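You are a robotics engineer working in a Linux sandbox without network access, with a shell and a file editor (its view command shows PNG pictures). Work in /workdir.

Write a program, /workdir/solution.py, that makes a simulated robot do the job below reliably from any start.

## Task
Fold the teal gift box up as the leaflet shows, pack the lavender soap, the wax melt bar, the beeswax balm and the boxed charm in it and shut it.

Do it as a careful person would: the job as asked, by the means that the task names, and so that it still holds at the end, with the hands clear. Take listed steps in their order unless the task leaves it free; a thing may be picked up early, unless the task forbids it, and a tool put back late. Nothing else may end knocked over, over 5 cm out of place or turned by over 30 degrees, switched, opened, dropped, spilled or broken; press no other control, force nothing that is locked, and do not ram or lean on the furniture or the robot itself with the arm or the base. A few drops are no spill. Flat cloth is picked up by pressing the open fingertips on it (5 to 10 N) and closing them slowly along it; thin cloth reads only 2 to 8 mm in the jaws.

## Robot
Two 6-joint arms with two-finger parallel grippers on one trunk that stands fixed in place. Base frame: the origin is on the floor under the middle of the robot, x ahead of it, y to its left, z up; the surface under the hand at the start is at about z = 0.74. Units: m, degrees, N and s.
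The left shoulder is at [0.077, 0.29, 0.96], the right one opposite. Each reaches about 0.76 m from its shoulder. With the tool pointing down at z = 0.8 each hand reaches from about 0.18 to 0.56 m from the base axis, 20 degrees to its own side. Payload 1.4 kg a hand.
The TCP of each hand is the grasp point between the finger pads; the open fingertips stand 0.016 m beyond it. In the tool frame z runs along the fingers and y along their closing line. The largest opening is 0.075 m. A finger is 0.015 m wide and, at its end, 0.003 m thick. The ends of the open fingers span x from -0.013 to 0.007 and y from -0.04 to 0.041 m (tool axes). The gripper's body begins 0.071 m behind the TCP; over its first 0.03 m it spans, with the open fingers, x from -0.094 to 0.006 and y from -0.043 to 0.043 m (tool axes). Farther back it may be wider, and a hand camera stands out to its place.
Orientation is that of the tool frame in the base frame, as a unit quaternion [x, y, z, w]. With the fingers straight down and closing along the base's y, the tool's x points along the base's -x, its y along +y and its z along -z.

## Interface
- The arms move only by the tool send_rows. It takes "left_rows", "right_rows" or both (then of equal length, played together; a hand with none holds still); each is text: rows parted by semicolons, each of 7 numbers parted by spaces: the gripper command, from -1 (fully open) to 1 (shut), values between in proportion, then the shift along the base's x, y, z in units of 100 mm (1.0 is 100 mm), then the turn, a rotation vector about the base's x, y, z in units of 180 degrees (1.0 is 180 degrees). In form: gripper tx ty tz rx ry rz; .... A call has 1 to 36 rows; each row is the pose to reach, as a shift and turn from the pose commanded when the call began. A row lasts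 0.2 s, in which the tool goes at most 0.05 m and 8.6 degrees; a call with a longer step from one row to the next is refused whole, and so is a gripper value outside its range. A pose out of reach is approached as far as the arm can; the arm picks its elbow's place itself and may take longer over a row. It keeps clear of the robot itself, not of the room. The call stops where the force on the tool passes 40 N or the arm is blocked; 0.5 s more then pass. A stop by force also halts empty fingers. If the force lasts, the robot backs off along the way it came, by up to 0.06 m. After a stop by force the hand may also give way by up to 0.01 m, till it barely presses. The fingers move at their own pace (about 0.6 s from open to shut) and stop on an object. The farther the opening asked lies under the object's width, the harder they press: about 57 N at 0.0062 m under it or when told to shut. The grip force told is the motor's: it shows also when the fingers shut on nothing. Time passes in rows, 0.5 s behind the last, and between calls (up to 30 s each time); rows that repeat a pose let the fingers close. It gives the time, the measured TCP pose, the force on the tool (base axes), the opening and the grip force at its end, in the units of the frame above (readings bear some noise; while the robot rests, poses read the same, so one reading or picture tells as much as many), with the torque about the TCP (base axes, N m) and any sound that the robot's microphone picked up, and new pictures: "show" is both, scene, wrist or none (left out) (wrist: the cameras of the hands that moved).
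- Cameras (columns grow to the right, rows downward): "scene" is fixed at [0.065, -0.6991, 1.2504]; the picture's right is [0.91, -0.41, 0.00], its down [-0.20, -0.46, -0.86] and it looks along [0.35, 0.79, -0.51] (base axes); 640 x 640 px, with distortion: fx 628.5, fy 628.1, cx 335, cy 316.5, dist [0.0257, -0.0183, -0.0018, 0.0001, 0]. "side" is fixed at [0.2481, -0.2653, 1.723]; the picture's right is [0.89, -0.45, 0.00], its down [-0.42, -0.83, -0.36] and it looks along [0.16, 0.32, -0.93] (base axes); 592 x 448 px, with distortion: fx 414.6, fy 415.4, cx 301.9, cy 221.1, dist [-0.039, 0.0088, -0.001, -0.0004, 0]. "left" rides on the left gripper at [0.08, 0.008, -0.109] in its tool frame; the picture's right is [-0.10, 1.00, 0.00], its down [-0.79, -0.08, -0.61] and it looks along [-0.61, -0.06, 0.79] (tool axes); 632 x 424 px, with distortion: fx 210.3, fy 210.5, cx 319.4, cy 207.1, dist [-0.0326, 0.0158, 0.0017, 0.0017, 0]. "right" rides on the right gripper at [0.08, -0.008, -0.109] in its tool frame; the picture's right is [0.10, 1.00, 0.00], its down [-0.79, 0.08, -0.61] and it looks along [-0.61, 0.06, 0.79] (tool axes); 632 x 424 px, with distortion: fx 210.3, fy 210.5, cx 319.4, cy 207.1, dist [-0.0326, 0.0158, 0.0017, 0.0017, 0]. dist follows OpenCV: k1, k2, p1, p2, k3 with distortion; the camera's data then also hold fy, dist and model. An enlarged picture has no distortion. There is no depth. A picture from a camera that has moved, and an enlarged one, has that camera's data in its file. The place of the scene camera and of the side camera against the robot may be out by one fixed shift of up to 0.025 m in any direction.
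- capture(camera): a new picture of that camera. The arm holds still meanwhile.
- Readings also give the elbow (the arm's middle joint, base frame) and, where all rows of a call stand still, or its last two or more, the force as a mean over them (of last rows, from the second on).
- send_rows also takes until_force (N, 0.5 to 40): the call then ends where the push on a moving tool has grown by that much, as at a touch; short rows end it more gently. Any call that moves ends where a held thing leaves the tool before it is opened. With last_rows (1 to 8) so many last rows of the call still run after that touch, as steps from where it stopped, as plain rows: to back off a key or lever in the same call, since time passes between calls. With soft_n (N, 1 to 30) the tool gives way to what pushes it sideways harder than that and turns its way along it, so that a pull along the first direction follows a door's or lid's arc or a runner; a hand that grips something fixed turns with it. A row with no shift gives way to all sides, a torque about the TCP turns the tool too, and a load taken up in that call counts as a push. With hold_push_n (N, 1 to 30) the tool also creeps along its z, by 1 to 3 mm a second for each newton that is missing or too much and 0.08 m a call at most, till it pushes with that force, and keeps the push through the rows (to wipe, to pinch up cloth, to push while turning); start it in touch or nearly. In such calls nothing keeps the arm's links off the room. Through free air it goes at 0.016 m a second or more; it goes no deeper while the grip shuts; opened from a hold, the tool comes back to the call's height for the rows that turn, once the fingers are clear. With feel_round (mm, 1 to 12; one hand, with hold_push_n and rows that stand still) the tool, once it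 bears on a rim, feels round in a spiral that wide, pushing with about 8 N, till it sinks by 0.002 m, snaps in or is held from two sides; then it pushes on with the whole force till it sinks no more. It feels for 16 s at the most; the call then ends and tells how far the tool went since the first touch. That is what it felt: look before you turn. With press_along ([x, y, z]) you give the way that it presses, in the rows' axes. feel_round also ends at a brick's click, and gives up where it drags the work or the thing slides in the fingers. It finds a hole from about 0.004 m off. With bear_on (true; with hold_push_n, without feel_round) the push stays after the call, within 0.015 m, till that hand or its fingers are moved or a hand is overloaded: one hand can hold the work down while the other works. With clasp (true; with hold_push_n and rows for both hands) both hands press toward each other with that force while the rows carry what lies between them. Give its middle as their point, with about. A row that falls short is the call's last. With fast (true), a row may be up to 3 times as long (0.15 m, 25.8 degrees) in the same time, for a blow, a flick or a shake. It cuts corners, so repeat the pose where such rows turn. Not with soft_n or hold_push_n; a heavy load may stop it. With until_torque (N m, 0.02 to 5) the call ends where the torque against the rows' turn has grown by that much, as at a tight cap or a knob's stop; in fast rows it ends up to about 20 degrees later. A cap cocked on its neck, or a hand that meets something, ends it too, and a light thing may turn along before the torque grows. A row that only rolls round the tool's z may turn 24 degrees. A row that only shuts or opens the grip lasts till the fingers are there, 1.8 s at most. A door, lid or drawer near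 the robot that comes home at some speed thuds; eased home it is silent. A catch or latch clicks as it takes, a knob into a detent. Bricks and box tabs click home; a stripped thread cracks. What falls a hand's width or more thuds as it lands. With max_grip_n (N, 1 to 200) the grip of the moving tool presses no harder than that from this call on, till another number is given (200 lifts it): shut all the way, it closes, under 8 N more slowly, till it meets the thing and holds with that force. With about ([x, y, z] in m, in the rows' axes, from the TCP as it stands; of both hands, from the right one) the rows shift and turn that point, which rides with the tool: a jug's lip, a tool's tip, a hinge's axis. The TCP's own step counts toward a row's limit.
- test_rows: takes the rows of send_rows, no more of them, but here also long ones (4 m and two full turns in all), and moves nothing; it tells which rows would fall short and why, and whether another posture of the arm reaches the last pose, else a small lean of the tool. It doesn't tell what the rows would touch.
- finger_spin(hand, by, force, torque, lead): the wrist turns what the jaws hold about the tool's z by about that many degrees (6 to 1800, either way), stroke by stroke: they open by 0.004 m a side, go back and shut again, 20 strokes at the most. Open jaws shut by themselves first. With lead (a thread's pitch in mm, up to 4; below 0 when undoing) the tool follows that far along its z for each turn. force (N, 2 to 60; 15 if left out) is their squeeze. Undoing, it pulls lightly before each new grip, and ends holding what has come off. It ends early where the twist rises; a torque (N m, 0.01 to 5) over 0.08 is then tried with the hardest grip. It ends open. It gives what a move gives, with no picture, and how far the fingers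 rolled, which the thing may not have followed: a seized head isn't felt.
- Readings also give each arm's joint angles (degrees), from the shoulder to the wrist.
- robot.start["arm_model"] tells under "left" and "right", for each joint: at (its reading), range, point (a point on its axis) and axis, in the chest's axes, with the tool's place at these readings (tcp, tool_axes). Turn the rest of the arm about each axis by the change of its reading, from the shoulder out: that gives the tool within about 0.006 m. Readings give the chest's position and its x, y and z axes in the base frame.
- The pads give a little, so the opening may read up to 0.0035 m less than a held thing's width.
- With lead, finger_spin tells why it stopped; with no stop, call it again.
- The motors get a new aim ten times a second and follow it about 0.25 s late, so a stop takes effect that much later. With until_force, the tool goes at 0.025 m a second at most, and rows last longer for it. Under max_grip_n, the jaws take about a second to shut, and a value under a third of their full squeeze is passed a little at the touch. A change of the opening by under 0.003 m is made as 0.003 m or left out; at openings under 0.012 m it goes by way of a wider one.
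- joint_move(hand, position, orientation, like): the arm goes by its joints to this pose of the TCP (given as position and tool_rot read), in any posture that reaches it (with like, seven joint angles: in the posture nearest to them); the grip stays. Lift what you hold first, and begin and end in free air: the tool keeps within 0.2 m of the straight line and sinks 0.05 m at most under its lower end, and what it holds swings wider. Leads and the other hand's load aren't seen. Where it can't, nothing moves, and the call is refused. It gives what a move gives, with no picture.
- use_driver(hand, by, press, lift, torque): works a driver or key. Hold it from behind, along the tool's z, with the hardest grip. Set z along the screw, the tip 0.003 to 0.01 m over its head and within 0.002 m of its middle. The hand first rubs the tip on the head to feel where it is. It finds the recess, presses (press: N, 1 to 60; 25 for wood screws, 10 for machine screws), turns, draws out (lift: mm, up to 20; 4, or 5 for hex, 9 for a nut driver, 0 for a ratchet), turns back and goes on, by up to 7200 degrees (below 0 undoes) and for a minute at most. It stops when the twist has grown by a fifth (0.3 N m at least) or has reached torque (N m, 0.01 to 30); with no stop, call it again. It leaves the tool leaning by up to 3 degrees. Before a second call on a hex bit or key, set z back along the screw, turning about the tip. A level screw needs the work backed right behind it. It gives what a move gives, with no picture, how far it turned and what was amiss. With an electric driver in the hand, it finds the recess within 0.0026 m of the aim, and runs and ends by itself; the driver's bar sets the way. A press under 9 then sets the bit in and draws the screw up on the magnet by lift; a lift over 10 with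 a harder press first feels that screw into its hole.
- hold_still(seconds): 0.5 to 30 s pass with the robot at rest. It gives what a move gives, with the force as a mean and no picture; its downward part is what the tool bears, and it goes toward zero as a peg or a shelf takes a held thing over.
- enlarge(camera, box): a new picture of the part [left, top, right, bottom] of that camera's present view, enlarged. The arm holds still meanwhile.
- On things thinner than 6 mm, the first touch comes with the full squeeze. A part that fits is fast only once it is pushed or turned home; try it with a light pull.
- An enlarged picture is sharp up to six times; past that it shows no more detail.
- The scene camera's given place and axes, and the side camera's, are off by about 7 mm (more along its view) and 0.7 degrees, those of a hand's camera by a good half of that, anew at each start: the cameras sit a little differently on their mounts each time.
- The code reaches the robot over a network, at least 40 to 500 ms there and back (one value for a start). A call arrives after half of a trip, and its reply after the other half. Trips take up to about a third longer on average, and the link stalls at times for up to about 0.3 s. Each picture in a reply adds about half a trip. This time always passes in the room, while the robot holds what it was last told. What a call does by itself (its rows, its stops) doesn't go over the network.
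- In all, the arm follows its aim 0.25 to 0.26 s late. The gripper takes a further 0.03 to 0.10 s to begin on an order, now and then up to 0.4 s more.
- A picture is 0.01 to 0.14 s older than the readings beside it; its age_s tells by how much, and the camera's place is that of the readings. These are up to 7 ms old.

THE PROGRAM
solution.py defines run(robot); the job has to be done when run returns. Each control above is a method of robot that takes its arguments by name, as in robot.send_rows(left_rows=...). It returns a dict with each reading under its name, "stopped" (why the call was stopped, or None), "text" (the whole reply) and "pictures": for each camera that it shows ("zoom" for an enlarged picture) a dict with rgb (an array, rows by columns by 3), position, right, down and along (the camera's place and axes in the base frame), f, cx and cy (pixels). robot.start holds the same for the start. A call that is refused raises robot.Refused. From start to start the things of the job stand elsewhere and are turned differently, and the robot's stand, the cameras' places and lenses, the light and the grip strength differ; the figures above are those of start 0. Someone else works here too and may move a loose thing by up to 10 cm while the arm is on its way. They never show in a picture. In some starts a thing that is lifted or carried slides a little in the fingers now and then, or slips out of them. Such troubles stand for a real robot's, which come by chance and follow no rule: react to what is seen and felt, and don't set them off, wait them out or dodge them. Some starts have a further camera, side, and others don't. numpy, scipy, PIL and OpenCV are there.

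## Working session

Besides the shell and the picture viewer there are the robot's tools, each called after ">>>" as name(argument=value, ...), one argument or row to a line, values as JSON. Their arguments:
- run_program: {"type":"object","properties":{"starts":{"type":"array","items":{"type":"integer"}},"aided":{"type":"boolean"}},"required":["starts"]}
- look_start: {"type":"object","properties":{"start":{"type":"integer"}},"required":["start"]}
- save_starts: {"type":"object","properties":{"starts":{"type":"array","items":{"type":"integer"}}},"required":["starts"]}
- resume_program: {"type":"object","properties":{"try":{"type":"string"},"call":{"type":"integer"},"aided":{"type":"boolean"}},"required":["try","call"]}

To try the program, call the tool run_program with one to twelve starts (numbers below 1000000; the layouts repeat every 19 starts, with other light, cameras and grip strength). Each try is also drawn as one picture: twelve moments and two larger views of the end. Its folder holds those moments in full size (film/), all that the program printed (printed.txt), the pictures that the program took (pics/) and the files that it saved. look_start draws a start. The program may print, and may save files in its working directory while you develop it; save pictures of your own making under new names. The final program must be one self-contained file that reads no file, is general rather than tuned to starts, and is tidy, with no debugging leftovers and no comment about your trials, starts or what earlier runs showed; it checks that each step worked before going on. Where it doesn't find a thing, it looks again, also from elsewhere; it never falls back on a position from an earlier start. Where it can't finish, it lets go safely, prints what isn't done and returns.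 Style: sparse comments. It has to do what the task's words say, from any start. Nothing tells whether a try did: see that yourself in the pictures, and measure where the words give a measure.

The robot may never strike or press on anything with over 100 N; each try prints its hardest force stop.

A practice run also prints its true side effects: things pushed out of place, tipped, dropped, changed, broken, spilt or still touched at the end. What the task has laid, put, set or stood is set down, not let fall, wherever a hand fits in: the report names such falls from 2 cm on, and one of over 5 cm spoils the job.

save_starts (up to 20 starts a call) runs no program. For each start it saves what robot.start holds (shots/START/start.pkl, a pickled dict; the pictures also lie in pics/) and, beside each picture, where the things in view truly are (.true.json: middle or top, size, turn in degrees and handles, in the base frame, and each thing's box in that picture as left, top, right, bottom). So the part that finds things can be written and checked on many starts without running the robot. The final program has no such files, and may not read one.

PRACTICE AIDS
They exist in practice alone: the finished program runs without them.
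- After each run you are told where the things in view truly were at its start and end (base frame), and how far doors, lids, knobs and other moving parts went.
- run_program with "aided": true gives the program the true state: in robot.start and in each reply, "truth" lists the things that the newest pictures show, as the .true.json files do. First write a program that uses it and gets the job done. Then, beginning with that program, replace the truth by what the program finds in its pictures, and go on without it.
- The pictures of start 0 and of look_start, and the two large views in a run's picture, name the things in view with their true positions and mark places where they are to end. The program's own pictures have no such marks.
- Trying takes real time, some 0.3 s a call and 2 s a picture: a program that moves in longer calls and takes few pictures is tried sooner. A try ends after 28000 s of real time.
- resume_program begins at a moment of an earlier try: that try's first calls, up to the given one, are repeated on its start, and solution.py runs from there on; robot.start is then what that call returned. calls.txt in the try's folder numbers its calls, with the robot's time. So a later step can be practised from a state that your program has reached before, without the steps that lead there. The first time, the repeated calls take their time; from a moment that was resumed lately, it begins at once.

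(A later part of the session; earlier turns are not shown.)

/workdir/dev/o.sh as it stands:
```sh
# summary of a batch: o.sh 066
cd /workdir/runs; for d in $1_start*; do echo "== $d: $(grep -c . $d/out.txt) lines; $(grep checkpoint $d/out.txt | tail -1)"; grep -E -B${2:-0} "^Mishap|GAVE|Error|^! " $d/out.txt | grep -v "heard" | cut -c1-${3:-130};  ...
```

```bash
cd /workdir/dev; sed -n 300,600p p7_fold.py
```

```text
            rig.move({hand: [roll.plunge(0.014, 1), roll.clamp(0.02)]}, step=0.005)
            return
    raise Trouble('the inner wall does not go down')


def click_home(rig, hand, roll):
    """Squeezes the double wall and rolls the hand inward, which draws the tabs down into their slots."""
    rig.clicks = 0
    for squeeze, lean in ((45, -12), (55, -14), (55, -17), (55, -20)):
        rig.grip(hand, 0.0, squeeze)
        rig.say('squeezed', rig.arms[hand].opening)
        rig.move({hand: [roll.clamp(0, lean=lean * share, weight=6) for share in (0.25, 0.5, 0.75, 1)]}, hold=3)
        rig.say('  leaned', rig.arms[hand].opening, [arm.force for arm in rig.arms.values()])
        rig.move({hand: [roll.clamp(0.025)]})
        if rig.clicks >= 2:
            break
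    rig.move({hand: [roll.clamp(0.03, 0.07)]}, hold=2)


class Tuck:
    """Shut fingertips swing an ear inward round its upright crease, pushing low down at first."""
    UNTOUCHED = 1,

    def __init__(self, box, name, top, skew, pitch):
        panel = PANELS[name]
        self.recipe = name, top, skew, pitch
        self.flat, self.out = box.way(panel.out), box.way(PANELS[panel.parent].out)
        self.axis = np.cross(self.out, self.flat)
        self.crease = carry(box.pose, panel.crease * [1, 1, 0]) + 0.001 * self.out
        self.top, self.finger, self.radius = top, 0, 0.036
        self.start = box.angles[name] - 32 if box.angles[name] > 5 else SPLAYED - 26
        self.yaw = heading(turn(self.axis * np.radians(skew)) @ self.flat)
        self.leans = [self.lean(angle, slack, pitch) for angle, slack in ((15, -0.2), (top, 0.4))]
        self.cost = sum(np.linalg.norm(lean) for lean in self.leans) / 150

    def way(self, angle):
        return turn(self.axis * np.radians(angle + 90)) @ self.flat

    def lean(self, angle, slack, pitch):
        """The least lean at which the tip, not the finger's flank, meets the ear."""
        way = self.way(angle)
        for more in range(0, 60, 4):
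            lean = pitch - more * way
            flanks = np.array([(x, y, -1) for x in (0, -0.8) for y in (-0.2, 0.2)]) @ attitude(self.yaw, lean).T
            if (flanks @ way / flanks[:, 2]).max() < slack:
                break
        return lean

    def aim(self, angle, force=0.0, up=0.0):
        s = ramp(angle, [50, self.top - 5], [0, 1])
        point = self.crease + self.way(angle - 90) * ramp(angle, [45, 85], [0.044, 0.036])
        return tip_at(point + Z * (up + ramp(angle, [25, 75], [0.013, 0.028])),
                      attitude(self.yaw, (1 - s) * self.leans[0] + s * self.leans[1]), force=force * self.way(angle))

    def keys(self):
        return [self.aim(self.start, up=0.05), self.aim(self.start), self.aim(50, 2.5), self.aim(80, 2.5),
                self.aim(self.top + 15, 3), self.aim(40, up=0.045)]


def plan_tuck(rig, hand, name, top):
    obstacles, back = rig.obstacles(), toward_shoulder(rig, hand, carry(rig.box.pose, PANELS[name].crease))
    return best([rated(rig, hand, Tuck(rig.box, name, top, skew, pitch * back), obstacles)
                 for skew in range(-120, 50, 15) for pitch in (-10, 0, 12, 24)], 'fold the ' + name)


def swing_in(rig, hand, tuck, seconds):
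    rig.move({hand: tuck.keys()[:2]}, step=0.015)
    rig.move({hand: [tuck.aim(a, ramp(a - tuck.start, [18, 48], [0, 2.5])) for a in np.linspace(tuck.start, 80, 9)]},
             step=0.012)
    sweep(rig, hand, tuck, 80, 2, 6)
    rig.call('hold_still', seconds=seconds)
    rig.move({hand: [tuck.aim(a) for a in np.linspace(tuck.top, 40, 5)[1:]] + [tuck.aim(40, up=0.045)]}, step=0.02, hold=2)


class Draw:
    """Shut fingertips, set down on or behind a thing, slide it from the start to the goal."""

    def __init__(self, touch, start, goal, R, cost):
        self.touch, self.start, self.goal, self.R, self.cost = touch, start, goal, R, cost

    def aim(self, place, up=0.0, weight=0.0):
        return tip_at(carry(place, self.touch) + up * Z, self.R, force=-weight * Z)

    def keys(self):
        return [self.aim(self.start, 0.05), self.aim(self.start), self.aim(self.goal), self.aim(self.goal, 0.05)]

    def play(self, rig, hand):
        rig.move({hand: [self.aim(self.start, 0.01)]}, step=0.02)
        rig.settle(hand)
        rig.move({hand: [self.aim(self.start, 0, 4), self.aim(self.goal, 0, 4), self.aim(self.goal)]}, step=0.01)
        rig.move({hand: [self.aim(self.goal, 0.05)]}, hold=2)


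def draws(rig, touch, start, goal, cost, obstacles):
    for hand, roll, pitch in itertools.product(SIDES, (-90, 0, 90), (0, 15, 30, 45, 55, 62)):
        back = toward_shoulder(rig, hand, carry(start, touch))
        R = attitude(heading(-back) + roll, pitch * back)
        yield rated(rig, hand, Draw(touch, start, goal, R, cost + pitch / 400), obstacles)


def plan_turn(rig, angle):
    """A fingertip on the table pushes one end of the flat blank aside, which turns it about the other."""
    plans, sense = [], np.sign(angle)
    for (x, y), centre in (((210, -137), -75), ((-150, 100), 165)):
        touch = MM * np.array([x, y * sense, 0])
        goal = about(rig.box.at(centre, 0), rz(angle)) @ rig.box.pose
        if min(carry(place, touch)[0] for place in (rig.box.pose, goal)) > 0.29:
            plans += draws(rig, touch, rig.box.pose, goal, abs(goal[0, 3] - 0.4), rig.obstacles())
    return best(plans, 'turn the blank')


def slide_blank(rig, plan):
    hand, draw = plan.hand, plan.stroke
    make_way(rig, plan)
    rig.travel(hand, draw.keys()[0], hold=2)
    draw.start = recheck(rig, hand, needed=False) @ draw.start
    draw.play(rig, hand)
    rig.box = Box(draw.goal, rig.box.angles)
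    recheck(rig, hand, slack=0.025)


class Haul:
    """A standing side wall serves as the handle by which the box slides over the table."""
    OPENING = 0.03

    def __init__(self, boxes, name, along, finger, lean):
        panel = PANELS[name]
        self.place = panel.crease + along * X + 0.02 * panel.out
        self.boxes, self.name, self.finger, self.lean = boxes, name, finger, lean
        self.cost = np.linalg.norm(lean) / 150 + abs(along - 0.025) * 2

    def aim(self, box, opening=0.0, up=0.0, weight=0.0):
        pose = astride(box.frames(), self.name, self.place, self.finger, self.lean)
        return tool_at(frame(up * Z) @ pose, opening, -weight * Z)

    def keys(self):
        return [self.aim(self.boxes[0], self.OPENING, 0.05)] + [self.aim(box) for box in self.boxes[::2]] \
            + [self.aim(self.boxes[-1], self.OPENING, 0.05)]


def slide_path(box, pose, share):
    """Places of the box on its way to the pose, kept from swinging out beyond either end."""
    swing = wrap(heading(pose[:3, 0]) - heading(box.pose[:3, 0]))
    limit = max(box.balls()[:, 0].max(), Box(pose, box.angles).balls()[:, 0].max())
    boxes = []
    for s in np.linspace(0, share, 2 * int(abs(swing * share) / 25) + 3):
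        here = frame(box.pose[:3, 3] + s * (pose[:3, 3] - box.pose[:3, 3]), rz(s * swing) @ box.pose[:3, :3])
        here[0, 3] -= max(0, Box(here, box.angles).balls()[:, 0].max() - limit)
        boxes.append(Box(here, box.angles))
    return boxes


def plan_haul(rig, box, pose, hands=SIDES):
    walls = [f'{side} side' for side in SIDES if box.angles[f'{side} side'] > 55]
    plans = []
    for share in (1, 0.7, 0.4):
        boxes = slide_path(box, pose, share)
        for hand, name, along, finger, lean in itertools.product(hands, walls, (0.025, -0.01), (-1, 1), (0, 15, 30)):
            haul = Haul(boxes, name, along, finger, lean * toward_shoulder(rig, hand, box.pose[:3, 3]))
            haul.cost += (1 - share) * 0.4 + 0.3 * (share < 1)
            plans.append(rated(rig, hand, haul, np.empty((0, 4))))
    return best(plans, 'move the box')


def take_wall(rig, hand, haul, squeeze=25):
    rig.travel(hand, haul.aim(rig.box, haul.OPENING, 0.05), hold=2)
    recheck(rig, hand, needed=False)
    rig.move({hand: [haul.aim(rig.box, haul.OPENING, 0.05), haul.aim(rig.box, haul.OPENING)]}, step=0.02)
    rig.grip(hand, 0.0, squeeze)
    rig.say('  grip', rig.arms[hand].opening)
    if rig.arms[hand].opening < 0.0008:
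        raise Trouble('the fingers have missed the card')


def leave_wall(rig, hand, haul):
    rig.grip(hand, haul.OPENING)
    rig.move({hand: [haul.aim(rig.box, haul.OPENING, 0.05)]}, step=0.02, hold=2)
    rig.disturb(0.01)


def drag(rig, hand, haul):
    rig.travel(other(hand), rest_aim(other(hand)))
    take_wall(rig, hand, haul)
    rig.move({hand: [haul.aim(box) for box in haul.boxes[1:]]}, step=0.02, hold=2)
    rig.box = haul.boxes[-1]
    leave_wall(rig, hand, haul)
    recheck(rig, hand, slack=0.01)


class Swing(Fold):
    """The inner finger leads the back wall up and the lid over; in the end the outer one backs the wall."""
    ALONG = 0,
    AJAR = 160

    def lead(self, angle, force=0.0, back=0.0, brace=0.0):
        """The angle is the lid's, from the table."""
        radius = ramp(angle, [115, 142, 156, self.AJAR, 180], [0.125, 0.06, 0.06, 0.069, 0.066])
        point = self.crease + 0.045 * self.radial(ramp(angle, [0, 100, 110], [0, 88, 90])) + radius * self.radial(angle)
        return tip_at(point - (back + 0.002) * self.way(angle), self.attitude(ramp(angle, [60, 120], [40, 25])),
                      ramp(angle, [115, 140], [0, OPEN]), -self.finger, force * self.way(angle) - brace * self.out)

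    def before(self, angle):
        aim = self.lead(angle, back=0.012)
        return aim._replace(pose=frame(0.04 * self.out) @ aim.pose)

    def keys(self):
        return [self.before(12)] + [self.lead(angle, 2) for angle in np.linspace(12, self.top, 6)]


def lead_lid(rig, hand, swing, top, hold=0):
    start = max(10, rig.box.angles['back wall'] + rig.box.angles['lid'] - 8)
    rig.travel(hand, swing.before(start))
    rig.move({hand: [swing.lead(start, back=0.01)] + [swing.lead(a, 1) for a in np.linspace(start, top, 9)]},
             step=0.02, hold=hold)


class Nudge(Fold):
    """Shut fingertips, coming from the front, bend the flap of the nearly shut lid in over the front wall."""
    ALONG = 0,

    def __init__(self, box, *recipe):
        super().__init__(box, *recipe)
        self.box = box

    def guard(self, inward, up, weight=0.0):
        """Fingertips astride the wall's outer corner."""
        return tip_at(self.crease - inward * self.out + (up - CARD / 2) * Z, self.attitude(35), 0.01, -self.finger,
                      -weight * (Z + 0.15 * self.out))

    def flush(self, up, weight=0.0):
        """One fingertip over the wall and one over the lid, so that the lid is pressed no further than level."""
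        return tip_at(self.crease - 0.004 * self.out + (0.0465 + up) * Z, self.attitude(0), 0.015, self.finger,
                      -weight * Z)

    def aim(self, bend, lid=Swing.AJAR, force=0.0, back=0.0):
        flap = self.box.bent({'back wall': 90, 'lid': lid - 90, 'lid flap': bend}).frames()['lid flap']
        point = carry(flap, PANELS['lid flap'].crease + [0.027, 0, -0.004])
        return tip_at(point + back * self.out, self.attitude(30), force=force * flap[:3, 2])

    def keys(self):
        return [self.aim(55, back=0.035), self.aim(55), self.aim(self.top, force=4), self.flush(0, 8)]


def tuck_flap(rig, front, nudge, back, swing):
    """The hands press toward each other until the span between them shows the flap bent past the wall."""
    span = (tip_of(nudge.aim(nudge.top)) - swing.crease) @ nudge.out + 0.002
    for bend, force in ((55, 0), (70, 1.5), (85, 3), (100, 4.5)):
        rig.move({front: [nudge.aim(bend, force=force)], back: [swing.lead(swing.AJAR, 2, brace=force)]}, step=0.008)
    for _ in range(6):
        rig.move({front: [nudge.aim(nudge.top, force=force)], back: [swing.lead(swing.AJAR, 2, brace=force)]},
                 step=0.005, hold=2)
        short = (rig.tip(front) - rig.tip(back, swing.finger)) @ nudge.out - span
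        rig.say('  nudged', force, short * 1000)
        if abs(short) > 0.025:
            raise Trouble('the flap is not between the hands')
        if short < 0.0005:
            break
        force += min(2, 250 * short + 0.3)
    rig.move({front: [nudge.aim(nudge.top, 167, force)], back: [swing.lead(167, 3.5, brace=force)]}, step=0.005, hold=2)
    rig.note('tucked')
    rig.move({front: [nudge.aim(100, 167), nudge.aim(90, 165, back=0.02)], back: [swing.lead(168, 2.5, brace=1)] * 2},
             step=0.005)
```

```bash
cd /workdir/dev; cat p8_items.py
```

```text
# Colours are logs of red and blue over green, less those of the table.
WHITE = -0.11, 0.27


def hues(view):
    """The picture's colours, with the card made to look like the table."""
    rgb = cv2.GaussianBlur(view.rgb, (0, 0), 0.6)
    ratios = np.log((rgb[..., ::2] + 12) / (rgb[..., 1:2] + 12))
    wood = (ratios[..., 0] > 0.03) & (ratios[..., 1] < -0.12)
    if wood.mean() < 0.02:
        return np.zeros_like(ratios)
    plain = cv2.erode(np.float32(view.teal < 0.07), np.ones((3, 3)))
    return (ratios - np.median(ratios[wood], 0)) * plain[..., None]


class Item:
    """A block or tin with a white label; its frame is at the middle of its underside, x along its length."""

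    def __init__(self, size, corner, label, colour, slot):
        self.size, self.corner, self.label = MM * np.array(size), MM * corner, MM * np.array(label)
        self.colour, self.slot = np.array(colour), slot
        self.core = self.size[:2] / 2 - self.corner
        self.round = 2 * corner == size[0]

    def offsets(self, points):
        """For each point, its distance beyond the outline and the way out."""
        out = points - np.clip(points, -self.core, self.core)
        return np.linalg.norm(out, axis=1, keepdims=True) - self.corner, unit(out)

    def outline(self):
        bearings = np.radians(np.arange(5, 360, 10))
        far = np.c_[np.cos(bearings), np.sin(bearings)] * self.size[:2] * 0.72
        beyond, out = self.offsets(far)
        return far - beyond * out, out

    def seen(self, view, colours, poses, points, out):
        """The colours at points of the top; those beyond a side that faces the camera are taken on the ground."""
        eyes = np.einsum('nji,nj->ni', poses[:, :3, :3], view.pose[:3, 3] - poses[:, :3, 3])
        heights = self.size[2] * (((eyes[:, None, :2] - points) * out).sum(2) <= 0)
        local = np.dstack([np.broadcast_to(points, (len(poses), *points.shape)), heights])
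        return view.sample(colours, view.project(local @ poses[:, :3, :3].transpose(0, 2, 1) + poses[:, None, :3, 3]))

    def likeness(self, view, colours, poses, pitch):
        """The correlation of the picture with the item's pattern, at each pose."""
        spans = [np.arange(pitch / 2, half + 0.011, pitch) for half in self.size[:2] / 2]
        points = np.array(list(itertools.product(*(np.r_[-span, span] for span in spans))))
        beyond, out = self.offsets(points)
        on_label = (np.abs(points) < self.label / 2).all(1, keepdims=True)
        expected = np.where(on_label, WHITE, self.colour) * (beyond < 0)
        seen = self.seen(view, colours, poses, points, out * (beyond > 0))
        expected, seen = expected - expected.mean(0), seen - seen.mean(1, keepdims=True)
        power = (expected ** 2).sum()
        return (seen * expected).sum((1, 2)) / np.sqrt(power * np.maximum((seen ** 2).sum((1, 2)), 0.25 * power))

    def proof(self, view, colours, pose):
        """The likeness, provided that the border differs from the label in the right way."""
        points, out = self.outline()
        score = self.likeness(view, colours, pose[None], 0.002)[0]
        image = np.log(view.rgb[..., 0] + 12) if self.round else colours
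        border, label = (self.seen(view, image, pose[None], ring, 0 * out)[0] for ring in (points - 0.0025 * out, points / 2))
        if self.round:
            paler = np.percentile(label, 70) - np.percentile(border, 30)
            return (score - 0.12) * (paler > 0.17 or score > 0.86)
        tint, wanted = border.mean(0) - label.mean(0), self.colour - WHITE
        return score * (abs(heading(tint) - heading(wanted)) < 18 and tint @ wanted > 0.3 * wanted @ wanted)

    def refined(self, view, colours, pose):
        for step in (3, 3, 2, 2, 1, 1, 0.5):
            moves = np.array([frame(MM * step * np.array([x, y, 0]), rz(2.5 * step * angle)) for x in (-1, 0, 1)
                              for y in (-1, 0, 1) for angle in ([0] if self.round else (-1, 0, 1))])
            pose = pose @ moves[self.likeness(view, colours, pose @ moves, 0.002).argmax()]
        return pose

    def seek(self, view, centre, span):
        """The proof and the pose of the best match within span of the centre, in that frame's plane."""
        colours, steps = hues(view), np.arange(-span, span + MM, 0.007)
        spots = np.array([(x, y, self.size[2]) for x in steps for y in steps])
        tops = carry(centre, spots)
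        pale = view.sample(colours, view.project(tops).reshape(len(steps), -1, 2))[..., 1].ravel() > 0.08
        spots = spots[pale & (np.abs(tops[:, 0] - 0.47) < 0.32) & view.shows(tops)] * [1, 1, 0]
        if not len(spots):
            return 0.0, centre
        poses = np.array([centre @ np.array([frame(spot, rz(angle)) for spot in spots])
                          for angle in ([0] if self.round else range(-80, 90, 20))])
        scores = np.array([self.likeness(view, colours, row, 0.005) for row in poses])
        found = []
        while not found or len(found) < 6 and scores.max() > 0.4:
            turned, k = np.unravel_index(scores.argmax(), scores.shape)
            scores[:, np.linalg.norm(spots - spots[k], axis=1) < 0.025] = -1
            pose = self.refined(view, colours, poses[turned, k])
            found.append((self.proof(view, colours, pose), pose))
        return max(found, key=lambda match: match[0])


ITEMS = {'lavender soap': Item((64, 44, 18), 4, (41, 38), (0.14, 0.57), (27, -36)),
         'wax melt bar': Item((70, 36, 17), 2, (53, 30), (0.38, -0.46), (-30, 34)),
         'boxed charm': Item((54, 36, 16), 2, (46, 30), (0.3, 0.36), (-30, -42)),
         'beeswax balm': Item((47, 47, 18), 23.5, (33, 30), WHITE, (27, 38))}
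VANTAGES = [(x, y, pitch) for y in (0.27, 0.08, 0.42) for x, pitch in ((0.31, -8), (0.43, 12), (0.52, 28))]


def in_box(rig, name):
    outline = np.pad(ITEMS[name].outline()[0], ((0, 0), (0, 1)))
    x, y, _ = carry(invert(rig.box.pose) @ rig.things[name], outline).T
    return x.min() > -0.061 and x.max() < 0.074 and np.abs(y).max() < 0.08


def sight(rig, name, view, span):
    """Seeks an item round its last place. Among the others in the box it stands out less than on the table."""
    last = rig.things.get(name)
    searches = [(frame([0.45, 0, TABLE]) if span > 0.3 else last, span, 0.6)]
    if last is not None and in_box(rig, name):
        searches.append((last, 0.014, 0.4))
    for centre, reach, least in searches:
        proof, pose = ITEMS[name].seek(view, centre, reach)
        rig.say('  sight', name, round(proof, 2), pose)
        if proof > least:
            on_base = PANELS['base'].covers(carry(invert(rig.box.pose), pose[None, :3, 3]))[0]
            rig.things[name] = frame([*pose[:2, 3], TABLE + CARD * on_base], pose[:3, :3])
            return True
    return False


def over_box(rig):
    return tool_at(frame(rig.box.at(-10, 0, 150) + 0.03 * X, DOWN @ ry(15)))


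def search(rig, names, first=()):
    """Looks over the table from one place after another until it has seen these items."""
    missing = set(names)
    places = [(hand, tool_at(frame([x, y * SIGN[hand], 0.96], DOWN @ ry(-pitch))))
              for x, y, pitch in VANTAGES for hand in SIDES]
    for hand, aim in [*first, *places]:
        if missing and rig.joints(hand, [aim]):
            go_over(rig, hand, aim)
            view = rig.view(hand)
            missing = {name for name in missing if not sight(rig, name, view, 0.58)}
    if missing:
        raise Trouble(f'the {min(missing)} is not seen')


class Carry:
    """Takes an item by its long sides from the start to the goal."""
    UNTOUCHED = 1,

    def __init__(self, item, start, goal, pitch, cost):
        R, self.item = DOWN @ ry(-pitch), item
        self.hold = frame([-R[0] @ [-0.002, 0, 0.008], 0, 0.0045 - R[2] @ fingertip(R, 0, 0)], R)
        self.width, self.start, self.goal, self.cost = item.size[1], start, goal, cost + abs(pitch - 12) / 120
        self.lift = 0.06 if max(start[2, 3], goal[2, 3]) > TABLE + MM else 0.04

    def aim(self, place, up=0.0, slack=None):
        return tool_at(frame(up * Z) @ place @ self.hold, 0.0 if slack is None else self.width + slack)

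    def slack(self, place):
        return 0.01 if place[2, 3] > TABLE + MM else 0.027

    def keys(self):
        return [self.aim(place, up, self.slack(place)) for place in (self.start, self.goal) for up in (0.065, 0)]

    def holds(self, arm):
        return abs(arm.opening - self.width) < 0.005

    def set_down(self, rig, hand, place):
        rig.move({hand: [self.aim(place, self.lift), self.aim(place, 0.022)]}, step=0.015)
        rig.settle(hand)
        rig.move({hand: [self.aim(place, 0.0005)]}, step=0.008, hold=2)
        rig.grip(hand, self.width + self.slack(place))
        rig.move({hand: [self.aim(place, 0.065, self.slack(place))]}, step=0.02, hold=2)

    def play(self, rig, hand):
        arm, slack = rig.arms[hand], self.slack(self.start)
        rig.move({hand: [self.aim(self.start, up, slack) for up in (0.065, 0.024)]}, step=0.02)
        rig.settle(hand)
        rig.move({hand: [self.aim(self.start, 0, slack)]}, step=0.012, hold=1)
        rig.grip(hand, 0.0, 12)
        rig.say('  gripped', arm.opening)
        if not self.holds(arm):
            raise Trouble('the fingers have missed an item')
        try:
            rig.move({hand: [self.aim(self.start, self.lift)]}, step=0.02)
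            rig.travel(hand, self.aim(self.goal, self.lift), hold=2)
            self.trim(rig, hand)
            self.set_down(rig, hand, self.goal)
        except Trouble:
            if self.holds(arm) and arm.width == 0:
                rig.rise(hand, max(0.005, self.aim(self.goal, self.lift).pose[2, 3] - arm.pose()[2, 3]))
                rig.travel(hand, self.aim(self.start, self.lift))
                self.set_down(rig, hand, self.start)
            raise

    def trim(self, rig, hand):
        """Allows for where the item sits in the fingers and, over the box, for where that is."""
        view, arm = rig.view(hand), rig.arms[hand]
        if self.goal[2, 3] > TABLE + MM:
            before = rig.box.pose
            rig.disturb(0.003)
            rig.look(view)
            self.goal = rig.box.pose @ invert(before) @ self.goal
            view.pose = arm.pose() @ arm.mount
        proof, place = self.item.seek(view, arm.pose() @ invert(self.hold), 0.014)
        rig.say('  held', round(proof, 2), gap(arm.pose() @ invert(self.hold), place) * [1000, 1000, 1000, 57, 57, 57])
        if proof > 0.5:
            self.hold = invert(place) @ arm.pose()


def clearance(rig, name, point, boxes):
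    """How far a point is from these places of the box, and from the other items."""
    card = np.vstack([box.balls()[:, :2] for box in boxes])
    covered = any(np.isfinite(card_depth(box.frames(), point + Z, point[None])) for box in boxes)
    others = [np.linalg.norm(pose[:2, 3] - point[:2]) - 0.025 for thing, pose in rig.things.items() if thing != name]
    return 0.0 if covered else min([np.linalg.norm(card - point[:2], axis=1).min(), *others])


def plan_carry(rig, name, goals, pitches):
    """The goals are pairs of a place and its cost."""
    item, obstacles = ITEMS[name], rig.obstacles(without=name)
    starts = [rig.things[name] @ frame(R=rz(angle)) for angle in range(0, 360, 20 if item.round else 180)]
    return max((rated(rig, hand, Carry(item, start, goal, pitch, cost + abs(gap(start, goal)[5]) / 10), obstacles)
                for hand in SIDES for start in starts for goal, cost in goals for pitch in pitches),
               key=lambda plan: plan.score)


def plan_draw(rig, name):
    """For an item that lies too far or too near to be gripped: a push from behind it."""
    start, plans = rig.things[name], []
    shoulders = [arm.points[0][:2] for arm in rig.arms.values()]
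    for bearing, length in itertools.product(range(0, 360, 20), (0.07, 0.11)):
        goal, way = frame(rz(bearing) @ X * length) @ start, start[:3, :3].T @ rz(bearing) @ X
        room = min(clearance(rig, name, point, [rig.box]) for point in np.linspace(start[:3, 3], goal[:3, 3], 5)[1:])
        awkward = min(abs(np.linalg.norm(goal[:2, 3] - shoulder) - 0.38) for shoulder in shoulders)
        if room > 0.04 and goal[0, 3] > min(0.3, start[0, 3]):
            touch = 0.008 * Z - way * (0.012 + (ITEMS[name].outline()[0] @ way[:2]).max())
            plans += draws(rig, touch, start, goal, awkward, rig.obstacles(without=name))
    return best(plans, 'reach the ' + name)


def plan_shift(rig, name, boxes, packing):
    """The best way to get an item into the box, or else clear of these places of the box, or else nearer."""
    if packing:
        along = rig.box.way(Y)
        slot = frame(rig.box.at(*ITEMS[name].slot, CARD / MM), rz(wrap(heading(along), 180)))
        plan = plan_carry(rig, name, [(slot, 0)], (12, 20))
        if plan.score > 0.1:
            return plan
    goals = []
    for sign in SIGN.values():
        spots = [np.array([x, sign * y, TABLE]) for x in (0.33, 0.38, 0.43, 0.48) for y in (0.33, 0.38, 0.43, 0.48, 0.52)]
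        costs = [ramp(clearance(rig, name, spot, boxes), [0.05, 0.09, 0.12], [3, 0.15, 0]) + abs(spot[1]) / 2 - 0.2
                 for spot in spots]
        goals += [(frame(spots[k]), costs[k]) for k in np.argsort(costs)[:2]]
    plan = plan_carry(rig, name, goals, (-20, -10, 0, 12, 22, 32, 42))
    return plan if plan.score > -0.3 else plan_draw(rig, name)


def shift_item(rig, name, boxes, packing):
    """Makes one move with the item, unless a last look from just above shows it somewhere else."""
    plan, before = plan_shift(rig, name, boxes, packing), rig.things[name]
    hand, stroke = plan.hand, plan.stroke
    rig.say('shift', name, hand, type(stroke).__name__, round(plan.score, 2), stroke.goal[:3, 3])
    make_way(rig, plan)
    rig.travel(hand, stroke.keys()[0], hold=2)
    if sight(rig, name, rig.view(hand), 0.12):
        moved = gap(before, rig.things[name])
        if np.linalg.norm(moved[:2]) > 0.02 or abs(moved[5]) > 0.25:
            return
        stroke.start = rig.things[name] @ invert(before) @ stroke.start
        stroke.play(rig, hand)
        rig.things[name] = stroke.goal
        if sight(rig, name, rig.view(hand), 0.12):
            return
    search(rig, [name], [(hand, over_box(rig))] * packing)
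```

```bash
cd /workdir/dev; cat p9_job.py
```

```text
# Places of the box: with the lid away from the robot, the same but nearer, and with the lid to its right.
LENGTHWISE = frame([0.375, 0, TABLE])
NEARER = frame([0.335, 0, TABLE])
CROSSWISE = frame([0.38, 0.025, TABLE], rz(-90))
SHUT = {'back wall': 88, 'lid': 92, 'lid flap': 87} | {f'{side} back ear': 89 for side in SIDES}
RAISED, ANY = range(0, 120, 3), range(-60, 120, 3)


def survey(rig):
    """Finds the blank, and learns each arm's errors by looking at it from several postures."""
    for hand in SIDES:
        rig.travel(hand, post(hand, 0.31, 0.14, 0.95))
    rig.trim_cameras()
    rig.find_box()
    for hand in SIDES:
        rig.look(rig.view(hand))
    rig.move({hand: [rest_aim(hand)] for hand in SIDES})
    for hand, sign in SIGN.items():
        flip, seen = np.array([1, sign, 1]), 0
        middle = np.clip(rig.box.at(40, 0) * flip, [0.36, 0, 0], [0.43, 0.1, 1])
        for shift, yaw, lean in (([-0.03, 0.12, 0.08], 0, [0, 40, 0]), ([0.1, 0.06, 0.1], -20, [-25, 0, 0]),
                                 ([-0.02, 0.03, 0.1], -70, [0, 0, 0]), ([0, 0.1, 0.1], 50, [0, 0, 0])):
            aim = tool_at(frame((middle + shift) * flip, attitude(yaw * sign, lean * flip)))
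            if rig.joints(hand, [aim]):
                rig.travel(hand, aim, hold=3)
                seen += rig.look(rig.view(hand)) is not None
        rig.travel(hand, rest_aim(hand))
        rig.say('surveyed', hand, seen, (rig.arms[hand].mount - rig.arms[hand].told_mount)[:3, 3] * 1000, rig.arms[hand].shift * 1000)
        if seen < 2:
            raise Trouble(f'the {hand} hand does not see the box')


def centred(box):
    return frame([0.375 if box.way(X)[0] > -0.2 else 0.41, 0, TABLE], box.pose[:3, :3])


def clear_table(rig):
    """Sets aside the items that lie where the box is to be folded and turned."""
    search(rig, ITEMS)
    places = rig.box.pose, centred(rig.box), LENGTHWISE, NEARER, CROSSWISE
    boxes = [box for start, goal in zip(places, places[1:]) for box in slide_path(Box(start), goal, 1)]
    for name in ITEMS:
        for _ in range(5):
            if clearance(rig, name, rig.things[name][:3, 3], boxes) > 0.07:
                break
            shift_item(rig, name, boxes, False)


def ready_blank(rig):
    """Slides the flat blank to the middle and turns it roughly lengthwise, either way round."""
    for _ in range(10):
        skew, goal = heading(rig.box.way(X)), centred(rig.box)
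        if np.linalg.norm(gap(rig.box.pose, goal)[:3]) > 0.045:
            plan = best(draws(rig, np.array([0.055, 0, CARD]), rig.box.pose, goal, 0, rig.obstacles()), 'slide the blank')
        elif 32 < abs(skew) < 145:
            plan = plan_turn(rig, np.clip(-skew, -35, 35))
        else:
            return
        rig.say('slide', plan.hand, round(plan.score, 2), plan.stroke.touch, gap(rig.box.pose, plan.stroke.goal))
        slide_blank(rig, plan)
        rig.say('  missed by', gap(rig.box.pose, plan.stroke.goal) * [1000, 1000, 0, 0, 0, 57])
    raise Trouble('the blank does not slide into place')


def bring(rig, goal):
    for _ in range(6):
        miss = gap(rig.box.pose, goal)
        if np.linalg.norm(miss[:3]) < 0.015 and abs(miss[5]) < 0.08:
            return
        plan = plan_haul(rig, rig.box, goal)
        rig.say('haul', plan.hand, plan.stroke.name, round(plan.score, 2))
        drag(rig, plan.hand, plan.stroke)
    raise Trouble('the box does not slide into place')


def aimed(rig, work, unsure=None):
    recheck(rig, work.hand, unsure)
    return type(work.stroke)(rig.box, *work.stroke.recipe)


def begin(rig, work, pin):
    """Pins the card, and fits the stroke to where the working hand then sees it."""
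    press(rig, pin)
    rig.travel(work.hand, work.stroke.keys()[0], hold=2)
    return aimed(rig, work)


def confirm(rig, hand, name, least, angles=RAISED):
    recheck(rig, hand, {name: angles})
    if rig.box.angles[name] < least:
        raise Trouble(f'the {name} has not stayed folded')


def pry_up(rig, name, spots):
    work, pin = plan_pinned(rig, Pry, name, 28, spots)
    rig.plans('pry ' + name, work, pin)
    lift_edge(rig, work.hand, begin(rig, work, pin))
    rig.box = rig.box.bent({name: 12})
    confirm(rig, work.hand, name, 6, range(0, 30, 2))
    let_up(rig, pin)


def fold_flat(rig, name, top, spots, seconds, follow=None):
    """Overfolds a panel that lies on the table, so that it stays up; the spots to hold go from near to far."""
    if rig.box.angles[name] < 14:
        pry_up(rig, name, spots[2:])
    work, pin = plan_pinned(rig, Flip, name, top, spots[:3])
    rig.plans(name, work, pin)
    turn_over(rig, work.hand, begin(rig, work, pin), seconds)
    rig.box = rig.box.bent({name: SET * top} | (follow or {}))
    let_up(rig, pin)
    confirm(rig, work.hand, name, top / 2)


def fold_side(rig, side):
    if rig.box.angles[f'{side} side'] < 78:
        spots = [(x, -SIGN[side] * y) for x, y in ((0, 25), (0, 45), (0, 55), (-45, 55), (105, 65))]
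        fold_flat(rig, f'{side} side', 156, spots, 8, {f'{side} {end} ear': SPLAYED for end in ('front', 'back')})


def ease(rig, side):
    try:
        return min(plan_fold(rig, kind, f'{side} side', top).score for kind, top in ((Pry, 28), (Flip, 156)))
    except Trouble:
        return -9


def fold_sides(rig):
    """The side that is easier to reach goes up first, and is the handle to turn the box by."""
    if all(rig.box.angles[f'{side} side'] < 70 for side in SIDES):
        ready_blank(rig)
        fold_side(rig, max(SIDES, key=lambda side: ease(rig, side) + rig.box.angles[f'{side} side'] / 10))
    bring(rig, LENGTHWISE)
    for side in SIDES:
        fold_side(rig, side)


def fold_ear(rig, side, end, top):
    name = f'{side} {end} ear'
    if rig.box.angles[name] < 52:
        bring(rig, LENGTHWISE)
        work = plan_tuck(rig, side, name, top)
        spots = [rig.box.at(25 if end == 'front' else -25, -SIGN[side] * 35, 3), rig.box.at(150, -SIGN[side] * 40, 3)]
        pin = plan_pin(rig, work, spots, 14)
        rig.plans(name, work, pin)
        swing_in(rig, side, begin(rig, work, pin), 3)
        rig.box = rig.box.bent({name: 0.7 * top})
        let_up(rig, pin)
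        confirm(rig, side, name, 52, ANY)


def fold_ears(rig):
    for side in SIDES:
        fold_ear(rig, side, 'back', 118)
        fold_ear(rig, side, 'front', 105)


def fold_wings(rig):
    for side in SIDES:
        if rig.box.angles[f'{side} lid wing'] < 84:
            bring(rig, NEARER)
            spots = [(x, -SIGN[side] * y) for x, y in ((195, 5), (195, 20), (195, 35), (195, 68), (130, 68))]
            fold_flat(rig, f'{side} lid wing', 168, spots, 4)


def crease_front(rig):
    """One hand lifts the box by a side wall, so that the other can get under the front and bend it up."""
    work = plan_fold(rig, Roll, 'front wall', 90)
    hand, holder = work.hand, other(work.hand)
    haul = plan_haul(rig, rig.box, rig.box.pose, [holder]).stroke
    rig.travel(hand, rest_aim(hand))
    take_wall(rig, holder, haul)
    rig.travel(hand, work.stroke.keys()[0], hold=2)
    roll = aimed(rig, work)
    roll.crease += 0.055 * rig.box.way(PANELS[haul.name].out)
    rig.move({hand: [roll.place(-0.115, 0.02, 40), roll.place(-0.115, 0.008, 40)]}, step=0.02)
    rig.move({holder: [haul.aim(rig.box, up=0.03)]}, step=0.015)
    rig.move({hand: [roll.place(-0.087, 0.008, 40)]}, step=0.01)
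    rig.move({holder: [haul.aim(rig.box), haul.aim(rig.box, weight=6)]}, step=0.015)
    rig.move({hand: [roll.lead(angle) for angle in range(10, 61, 10)]}, step=0.01, hold=10)
    rig.move({hand: [roll.lead(30), roll.place(-0.115, 0.03, 40), roll.keys()[0]]})
    rig.box = rig.box.bent({'front wall': 22})
    leave_wall(rig, holder, haul)
    confirm(rig, hand, 'front wall', 12, range(0, 60, 2))


def fold_front(rig):
    if not rig.box.locked():
        bring(rig, CROSSWISE)
        if rig.box.angles['front wall'] < 12:
            crease_front(rig)
        work, pin = plan_pinned(rig, Roll, 'front wall', 90, [(30, y) for y in (0, 40, -40)])
        rig.plans('front', work, pin)
        roll = begin(rig, work, pin)
        roll_over(rig, work.hand, roll)
        rig.box = rig.box.bent(LOCKED)
        rig.move({pin.hand: [pin.stroke.aim(0, 13)]})
        click_home(rig, work.hand, roll)
        let_up(rig, pin)
        confirm(rig, work.hand, 'front wall', 76, range(30, 93, 3))
    rig.box = rig.box.bent(LOCKED)


def fold_flap(rig):
    if rig.box.angles['lid flap'] < 50:
        bring(rig, CROSSWISE)
        fold_flat(rig, 'lid flap', 105, [(195, 0), (180, 30), (180, -30), (30, 0), (0, 0)], 3)


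def raise_back(rig):
    """Lifts the lid by a wing until the back crease takes a set, then leads the back wall upright."""
    if rig.box.angles['back wall'] > 32:
        return
    bring(rig, CROSSWISE)
    boxes = [rig.box.bent({'back wall': angle, 'lid': 0.12 * angle}) for angle in np.linspace(0, 48, 7)]
    work = plan_fold(rig, Swing, 'back wall', 102)
    hand = work.hand
    lift = best([rated(rig, hand, Haul(boxes, f'{side} lid wing', 0.025, finger, lean * rig.box.way(X)), np.empty((0, 4)))
                 for side in SIDES for finger in (-1, 1) for lean in (0, 10, 20)], 'lift the lid')
    both = lift._replace(balls=np.r_[lift.balls, work.balls], ordered=np.r_[lift.ordered, work.ordered])
    pin = plan_pin(rig, both, [rig.box.at(x, 0, 3) for x in (0, -20)], 14)
    rig.plans('back', work, pin)
    press(rig, pin)
    if rig.box.angles['back wall'] < 8:
        take_wall(rig, hand, lift.stroke, 10)
        rig.move({hand: [lift.stroke.aim(box) for box in boxes[1:]]}, step=0.02, hold=12)
        rig.move({hand: [lift.stroke.aim(box) for box in boxes[5:1:-1]]}, step=0.02)
        rig.box = rig.box.bent(boxes[2].angles)
        leave_wall(rig, hand, lift.stroke)
    swing = Swing(rig.box, *work.stroke.recipe)
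    lead_lid(rig, hand, swing, swing.top, hold=10)
    rig.move({hand: [swing.lead(angle) for angle in (85, 70, 55, 40)] + [swing.before(40)]}, step=0.02)
    rig.box = rig.box.bent({'back wall': 43, 'lid': 1})
    rig.travel(hand, rest_aim(hand))
    let_up(rig, pin)
    confirm(rig, pin.hand, 'back wall', 32, range(0, 90, 2))


def pack(rig):
    for name in ITEMS:
        for _ in range(5):
            if in_box(rig, name):
                break
            shift_item(rig, name, [rig.box], True)
    search(rig, ITEMS, [('left', over_box(rig))])
    if not all(in_box(rig, name) for name in ITEMS):
        raise Trouble('not everything lies in the box')


def is_shut(box):
    return box.angles['back wall'] + box.angles['lid'] > 174


def shut_lid(rig):
    if is_shut(rig.box):
        return
    bring(rig, CROSSWISE)
    work = plan_fold(rig, Nudge, 'front wall', 108)
    front, back = work.hand, other(work.hand)
    rig.travel(back, rest_aim(back))
    rig.travel(front, work.stroke.guard(0, 0.08), hold=2)
    nudge = aimed(rig, work)
    rig.move({front: [nudge.guard(0.003, 0.056)]}, step=0.015)
    rig.settle(front)
    rig.move({front: [nudge.guard(0.004, 0.048), nudge.guard(0.005, 0.048, 9)]}, step=0.005, hold=2)
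    swing = plan_fold(rig, Swing, 'back wall', 180, [back]).stroke
    rig.say('shut', front, work.score, nudge.recipe, swing.recipe)
    lead_lid(rig, back, swing, 115)
    rig.box = rig.box.bent({'back wall': 50, 'lid': 30})
    rig.move({back: [swing.lead(angle, 1.5) for angle in (125, 135, 142, 146)]}, step=0.012)
    rig.move({front: [nudge.guard(0.005, 0.05), nudge.guard(0, 0.058), nudge.guard(-0.035, 0.06), nudge.keys()[0]]},
             step=0.015)
    rig.move({back: [swing.lead(angle, 2) for angle in (151, 156, swing.AJAR)]}, step=0.008, hold=2)
    rig.note('ajar')
    tuck_flap(rig, front, nudge, back, swing)
    rig.box = rig.box.bent(SHUT)
    rig.move({front: [nudge.guard(-0.02, 0.1), nudge.flush(0.05)]}, step=0.02)
    rig.settle(front)
    rig.note('over')
    rig.move({front: [nudge.flush(0), nudge.flush(0, 9)], back: [swing.lead(178, brace=1.5)] * 2}, step=0.006, hold=8)
    rig.note('flush')
    rig.move({front: [nudge.flush(0), nudge.flush(0.06)], back: [swing.lead(178), swing.lead(178, back=0.06)]}, step=0.015)
    rig.move({hand: [rest_aim(hand)] for hand in SIDES}, hold=20)
    study(rig, LID)
    if not is_shut(rig.box):
        raise Trouble('the lid has sprung open')


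def let_go(rig):
    """Opens the fingers, draws each hand back the way it points and takes it to its place of rest."""
    for hand, arm in sorted(rig.arms.items(), key=lambda entry: -entry[1].push[2]):
        with suppress(Trouble):
            if arm.adrift:
                rig.resync(hand)
            if arm.opening > arm.width + MM:
                rig.grip(hand, min(arm.opening + 0.015, OPEN))
            if rig.tip(hand)[2] < TABLE + 0.12:
                rig.rise(hand, 0.07, along_fingers=True)
    for hand in SIDES * 2:
        with suppress(Trouble):
            rig.travel(hand, rest_aim(hand))
            rig.resync(hand)


def roughed_out(views, box, folds):
    """The place of the box and the angles of these folds, as far as its silhouettes tell them."""
    for _ in range(2):
        for name in folds:
            linked = {fold: [box.angles[fold], *folds[fold][::3]] for fold in (PANELS[name].parent, name) if fold in folds}
            box = likeliest(views, box, linked, outline_merit)
        box = locate(views, box, 0.16, 40)
    return box


def study(rig, folds):
    """Looks at the box from afar and then from nearer, to find it again and the angles of these folds."""
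    views = []
    for hand, place in itertools.product(SIDES, ((0.27, 0.18, 1.0, 0, 35), (0.42, 0.3, 0.89, -60, 50))):
        go_over(rig, hand, post(hand, *place, opening=0))
        views.append(rig.view(hand))
    rig.box = roughed_out(views, rig.box, folds)
    rig.disturb(0.02)
    fits = [rig.look(view, folds) for view in views]
    for hand in SIDES:
        aim = post(hand, 0.35, 0.08, 0.91, -30, 25, 0)
        if any(fits) and any(rig.room(hand, q, 0, rig.obstacles()) > 0.04 for q in rig.joints(hand, [aim]) or ()):
            go_over(rig, hand, aim)
            fits.append(rig.look(rig.view(hand), folds))
        rig.travel(hand, rest_aim(hand))
    views = [fit.view for fit in fits if fit]
    if not views:
        raise Trouble('the box is lost from sight')
    for name, angles in [*folds.items()] * 2:
        rig.box = likeliest(views, rig.box, {name: [rig.box.angles[name], *angles]})
    for view in views:
        rig.look(view)
    rig.say('studied', len(views), ' '.join('%s=%.0f/%.0f' % (short(k), rig.box.angles[k], rig.truth.get(k, {}).get('now', -99)) for k in folds))


def both(name, angles):
    return {f'{side} {name}': angles for side in SIDES}


LID = {'back wall': range(0, 96, 3), 'lid': range(0, 102, 3), 'lid flap': range(-21, 105, 3)}
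# What each step is called, and the folds that it may have changed if it breaks off.
STEPS = (('find the blank', survey, {}),
         ('make room', clear_table, {}),
         ('fold the sides', fold_sides, both('side', RAISED) | both('front ear', (0, -20, SPLAYED))
          | both('back ear', (0, -20, SPLAYED))),
         ('fold the ears', fold_ears, both('front ear', ANY) | both('back ear', ANY)),
         ('fold the wings', fold_wings, both('lid wing', RAISED)),
         ('lock the front', fold_front, dict.fromkeys(('front wall', 'wall top', 'inner wall'), range(0, 105, 3))),
         ('fold the flap', fold_flap, {'lid flap': RAISED}),
         ('raise the back', raise_back, LID),
         ('pack the items', pack, {}),
         ('shut the lid', shut_lid, LID))


def persist(rig, action, folds):
    """Tries a step until it has worked; after each mishap the hands let go and look afresh."""
    for attempt in range(8):
        try:
            if attempt and rig.box:
                study(rig, folds)
            action(rig)
            return True
        except Trouble as trouble:
            print(f'Mishap: {trouble}')
            rig.note('mishap')
            let_go(rig)
    return False


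def run(robot):
    rig = Watcher(robot)
    for number, (_, action, folds) in enumerate(STEPS):
        if not persist(rig, action, folds):
            print('Not done:', ', '.join(step[0] for step in STEPS[number:]))
            return
```

```bash
cd /workdir; sh dev/o.sh 067 0 140 | uniq -c | cut -c1-210
```

```text
      1 == 067_start1: 18 lines; 
      1 Mishap: the fingertips are not where they should be
      1 --
      1 Mishap: the fingertips are not where they should be
      1 --
      1 Mishap: the fingertips are not where they should be
      1 --
      1 Mishap: the fingertips are not where they should be
      1 --
      1 Mishap: the fingertips are not where they should be
      1 --
      1 Mishap: the fingertips are not where they should be
      1 --
      1 Mishap: the fingertips are not where they should be
      1 --
      1 Mishap: the fingertips are not where they should be
      1 --
      1 GAVE UP survey
      1 161 end [0.321, 0.095, 0.741] -108.0 0 
      1 == 067_start10: 166 lines; checkpoint clear_table call 89 t 141.6
      1 ! 95 stopped in row 4 (right hand): the force on the tool passed its limit at 40 N (the reading 
      1 Mishap: stopped in row 4 (right hand): the force on the tool passed its limit at 40 N (the readings are from after the stop); the commanded 
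      1 --
      1 ! 126 stopped in row 9 (right hand): the force on the tool passed its limit at 41 N (the reading 
      1 Mishap: stopped in row 9 (right hand): the force on the tool passed its limit at 41 N (the readings are from after the stop); the commanded 
      1 --
      1 ! 156 stopped in row 9 (right hand): the force on the tool passed its limit at 42 N (the reading 
      1 Mishap: stopped in row 9 (right hand): the force on the tool passed its limit at 42 N (the readings are from after the stop); the commanded 
      1 --
      1 ! 186 stopped in row 10 (right hand): the force on the tool passed its limit at 41 N (the readin 
      1 Mishap: stopped in row 10 (right hand): the force on the tool passed its limit at 41 N (the readings are from after the stop); the commanded
      1 --
      1 ! 216 stopped in row 4 (right hand): the force on the tool passed its limit at 40 N (the reading 
      1 Mishap: stopped in row 4 (right hand): the force on the tool passed its limit at 40 N (the readings are from after the stop); the commanded 
      1 --
      1 ! 246 stopped in row 9 (right hand): the force on the tool passed its limit at 42 N (the reading 
      1 Mishap: stopped in row 9 (right hand): the force on the tool passed its limit at 42 N (the readings are from after the stop); the commanded 
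      1 --
      1 ! 275 stopped in row 9 (right hand): the force on the tool passed its limit at 42 N (the reading 
      1 Mishap: stopped in row 9 (right hand): the force on the tool passed its limit at 42 N (the readings are from after the stop); the commanded 
      1 --
      1 ! 305 stopped in row 10 (right hand): the force on the tool passed its limit at 42 N (the readin 
      1 Mishap: stopped in row 10 (right hand): the force on the tool passed its limit at 42 N (the readings are from after the stop); the commanded
      1 --
      1 GAVE UP fold_sides
      1 316 end [0.395, -0.013, 0.741] -127.0 0 
      1 == 067_start11: 196 lines; checkpoint shut_lid call 639 t 1315.7
      1 641 end [0.383, 0.019, 0.741] -179.0 0 fwl=89 wtp=80 iwl=98 bwl=87 ld=92 lfp=86 lse=90 llwg=99 rse=90 rfer=89 rber=89 rlwg=100
      1 == 067_start12: 18 lines; 
      1 Mishap: the fingertips are not where they should be
      1 --
      1 Mishap: the fingertips are not where they should be
      1 --
      1 Mishap: the fingertips are not where they should be
      1 --
      1 Mishap: the fingertips are not where they should be
      1 --
      1 Mishap: the fingertips are not where they should be
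      1 --
      1 Mishap: the fingertips are not where they should be
      1 --
      1 Mishap: the fingertips are not where they should be
      1 --
      1 Mishap: the fingertips are not where they should be
      1 --
      1 GAVE UP survey
      1 161 end [0.451, 0.06, 0.741] 68.0 0 
      1 == 067_start13: 169 lines; checkpoint survey call 34 t 60.6
      1 ! 56  ["left hand out of reach, approached as far as the arm can: row 11 (row 11: the arm would meet the robot's body; short by 0.003 m and 
      1 Mishap: a hand fell short
      1 --
      1 Mishap: no hand can reach the wax melt bar
      1 --
      1 Mishap: no hand can reach the wax melt bar
      1 --
      1 Mishap: no hand can reach the wax melt bar
      1 --
      1 Mishap: no hand can reach the wax melt bar
      1 --
      1 Mishap: no hand can reach the wax melt bar
      1 --
      1 Mishap: no hand can reach the wax melt bar
      1 --
      1 Mishap: no hand can reach the wax melt bar
      1 --
      1 GAVE UP clear_table
      1 255 end [0.313, -0.028, 0.741] -66.0 0 
      1 == 067_start14: 266 lines; checkpoint shut_lid call 757 t 1791.9
      1 ! 73 stopped in row 3 (left hand): the held thing left the tool; the commanded pose is now the  
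      1 Mishap: stopped in row 3 (left hand): the held thing left the tool; the commanded pose is now the measured one
      2 --
      1 ! 656 stopped in row 10 (left hand): the held thing left the tool; the commanded pose is now the 
      1 Mishap: stopped in row 10 (left hand): the held thing left the tool; the commanded pose is now the measured one
      1 --
      1 Mishap: the box is not seen where it should be
      1 759 end [0.382, 0.036, 0.741] -178.0 0 fwl=89 wtp=84 iwl=94 bwl=87 ld=93 lfp=86 lse=90 lfer=89 lber=89 rse=89 rfer=89 rber=89 rlwg=88
      1 == 067_start17: 200 lines; checkpoint shut_lid call 633 t 1323.6
      1 635 end [0.388, 0.028, 0.741] -180.0 0 fwl=89 wtp=81 iwl=97 bwl=87 ld=93 lfp=86 lse=89 lber=89 llwg=99 rse=90 rfer=89 rber=89 rlwg=100
      1 == 067_start4: 221 lines; checkpoint shut_lid call 675 t 1374.6
      1 ! 341 stopped in row 8 (left hand): the arm was blocked (hand on something outside); the command 
      1 Mishap: stopped in row 8 (left hand): the arm was blocked (hand on something outside); the commanded pose is now the measured one
      1 --
      1 677 end [0.385, 0.018, 0.741] 179.0 0 fwl=89 wtp=82 iwl=96 bwl=87 ld=92 lfp=86 lse=89 rse=90 rfer=89 rber=89 rlwg=98
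      1 == 067_start5: 157 lines; checkpoint clear_table call 82 t 140.3
      1 Mishap: no hand can turn the blank
      1 --
      1 Mishap: no hand can turn the blank
      1 --
      1 Mishap: no hand can turn the blank
      1 --
      1 Mishap: no hand can turn the blank
      1 --
      1 Mishap: no hand can turn the blank
      1 --
      1 Mishap: no hand can turn the blank
      1 --
      1 Mishap: no hand can turn the blank
      1 --
      1 Mishap: no hand can turn the blank
      1 --
      1 GAVE UP fold_sides
      1 288 end [0.347, 0.003, 0.742] -166.0 0 
      1 == 067_start7: 263 lines; checkpoint shut_lid call 764 t 1572.2
      1 ! 347 stopped in row 8 (left hand): the arm was blocked (hand on something outside); the command 
      1 Mishap: stopped in row 8 (left hand): the arm was blocked (hand on something outside); the commanded pose is now the measured one
      1 --
      1 ! 376 stopped in row 8 (left hand): the arm was blocked (hand on something outside); the command 
      1 Mishap: stopped in row 8 (left hand): the arm was blocked (hand on something outside); the commanded pose is now the measured one
      2 --
      1 Mishap: the fingers have missed an item
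      1 766 end [0.387, 0.026, 0.741] 179.0 0 fwl=89 wtp=82 iwl=96 bwl=87 ld=92 lfp=86 lse=90 rse=90 rfer=89 rber=89 rlwg=100
      1 == 067_start8: 228 lines; checkpoint shut_lid call 689 t 1524.9
      1 ! 426 stopped in row 2 (right hand): the force on the tool passed its limit at 40 N (the reading 
      1 Mishap: stopped in row 2 (right hand): the force on the tool passed its limit at 40 N (the readings are from after the stop); the commanded 
      1 691 end [0.387, 0.022, 0.741] 177.0 0 fwl=89 wtp=85 iwl=93 bwl=87 ld=93 lfp=86 lse=90 rse=89 rfer=89 rber=89 rlwg=99
      1 == 067_start9: 207 lines; checkpoint shut_lid call 654 t 1325.8
      1 656 end [0.387, 0.019, 0.741] 179.0 0 fwl=89 wtp=81 iwl=97 bwl=87 ld=92 lfp=86 lfer=89 lber=89 rse=89 rfer=89 rber=89 rlwg=100
```

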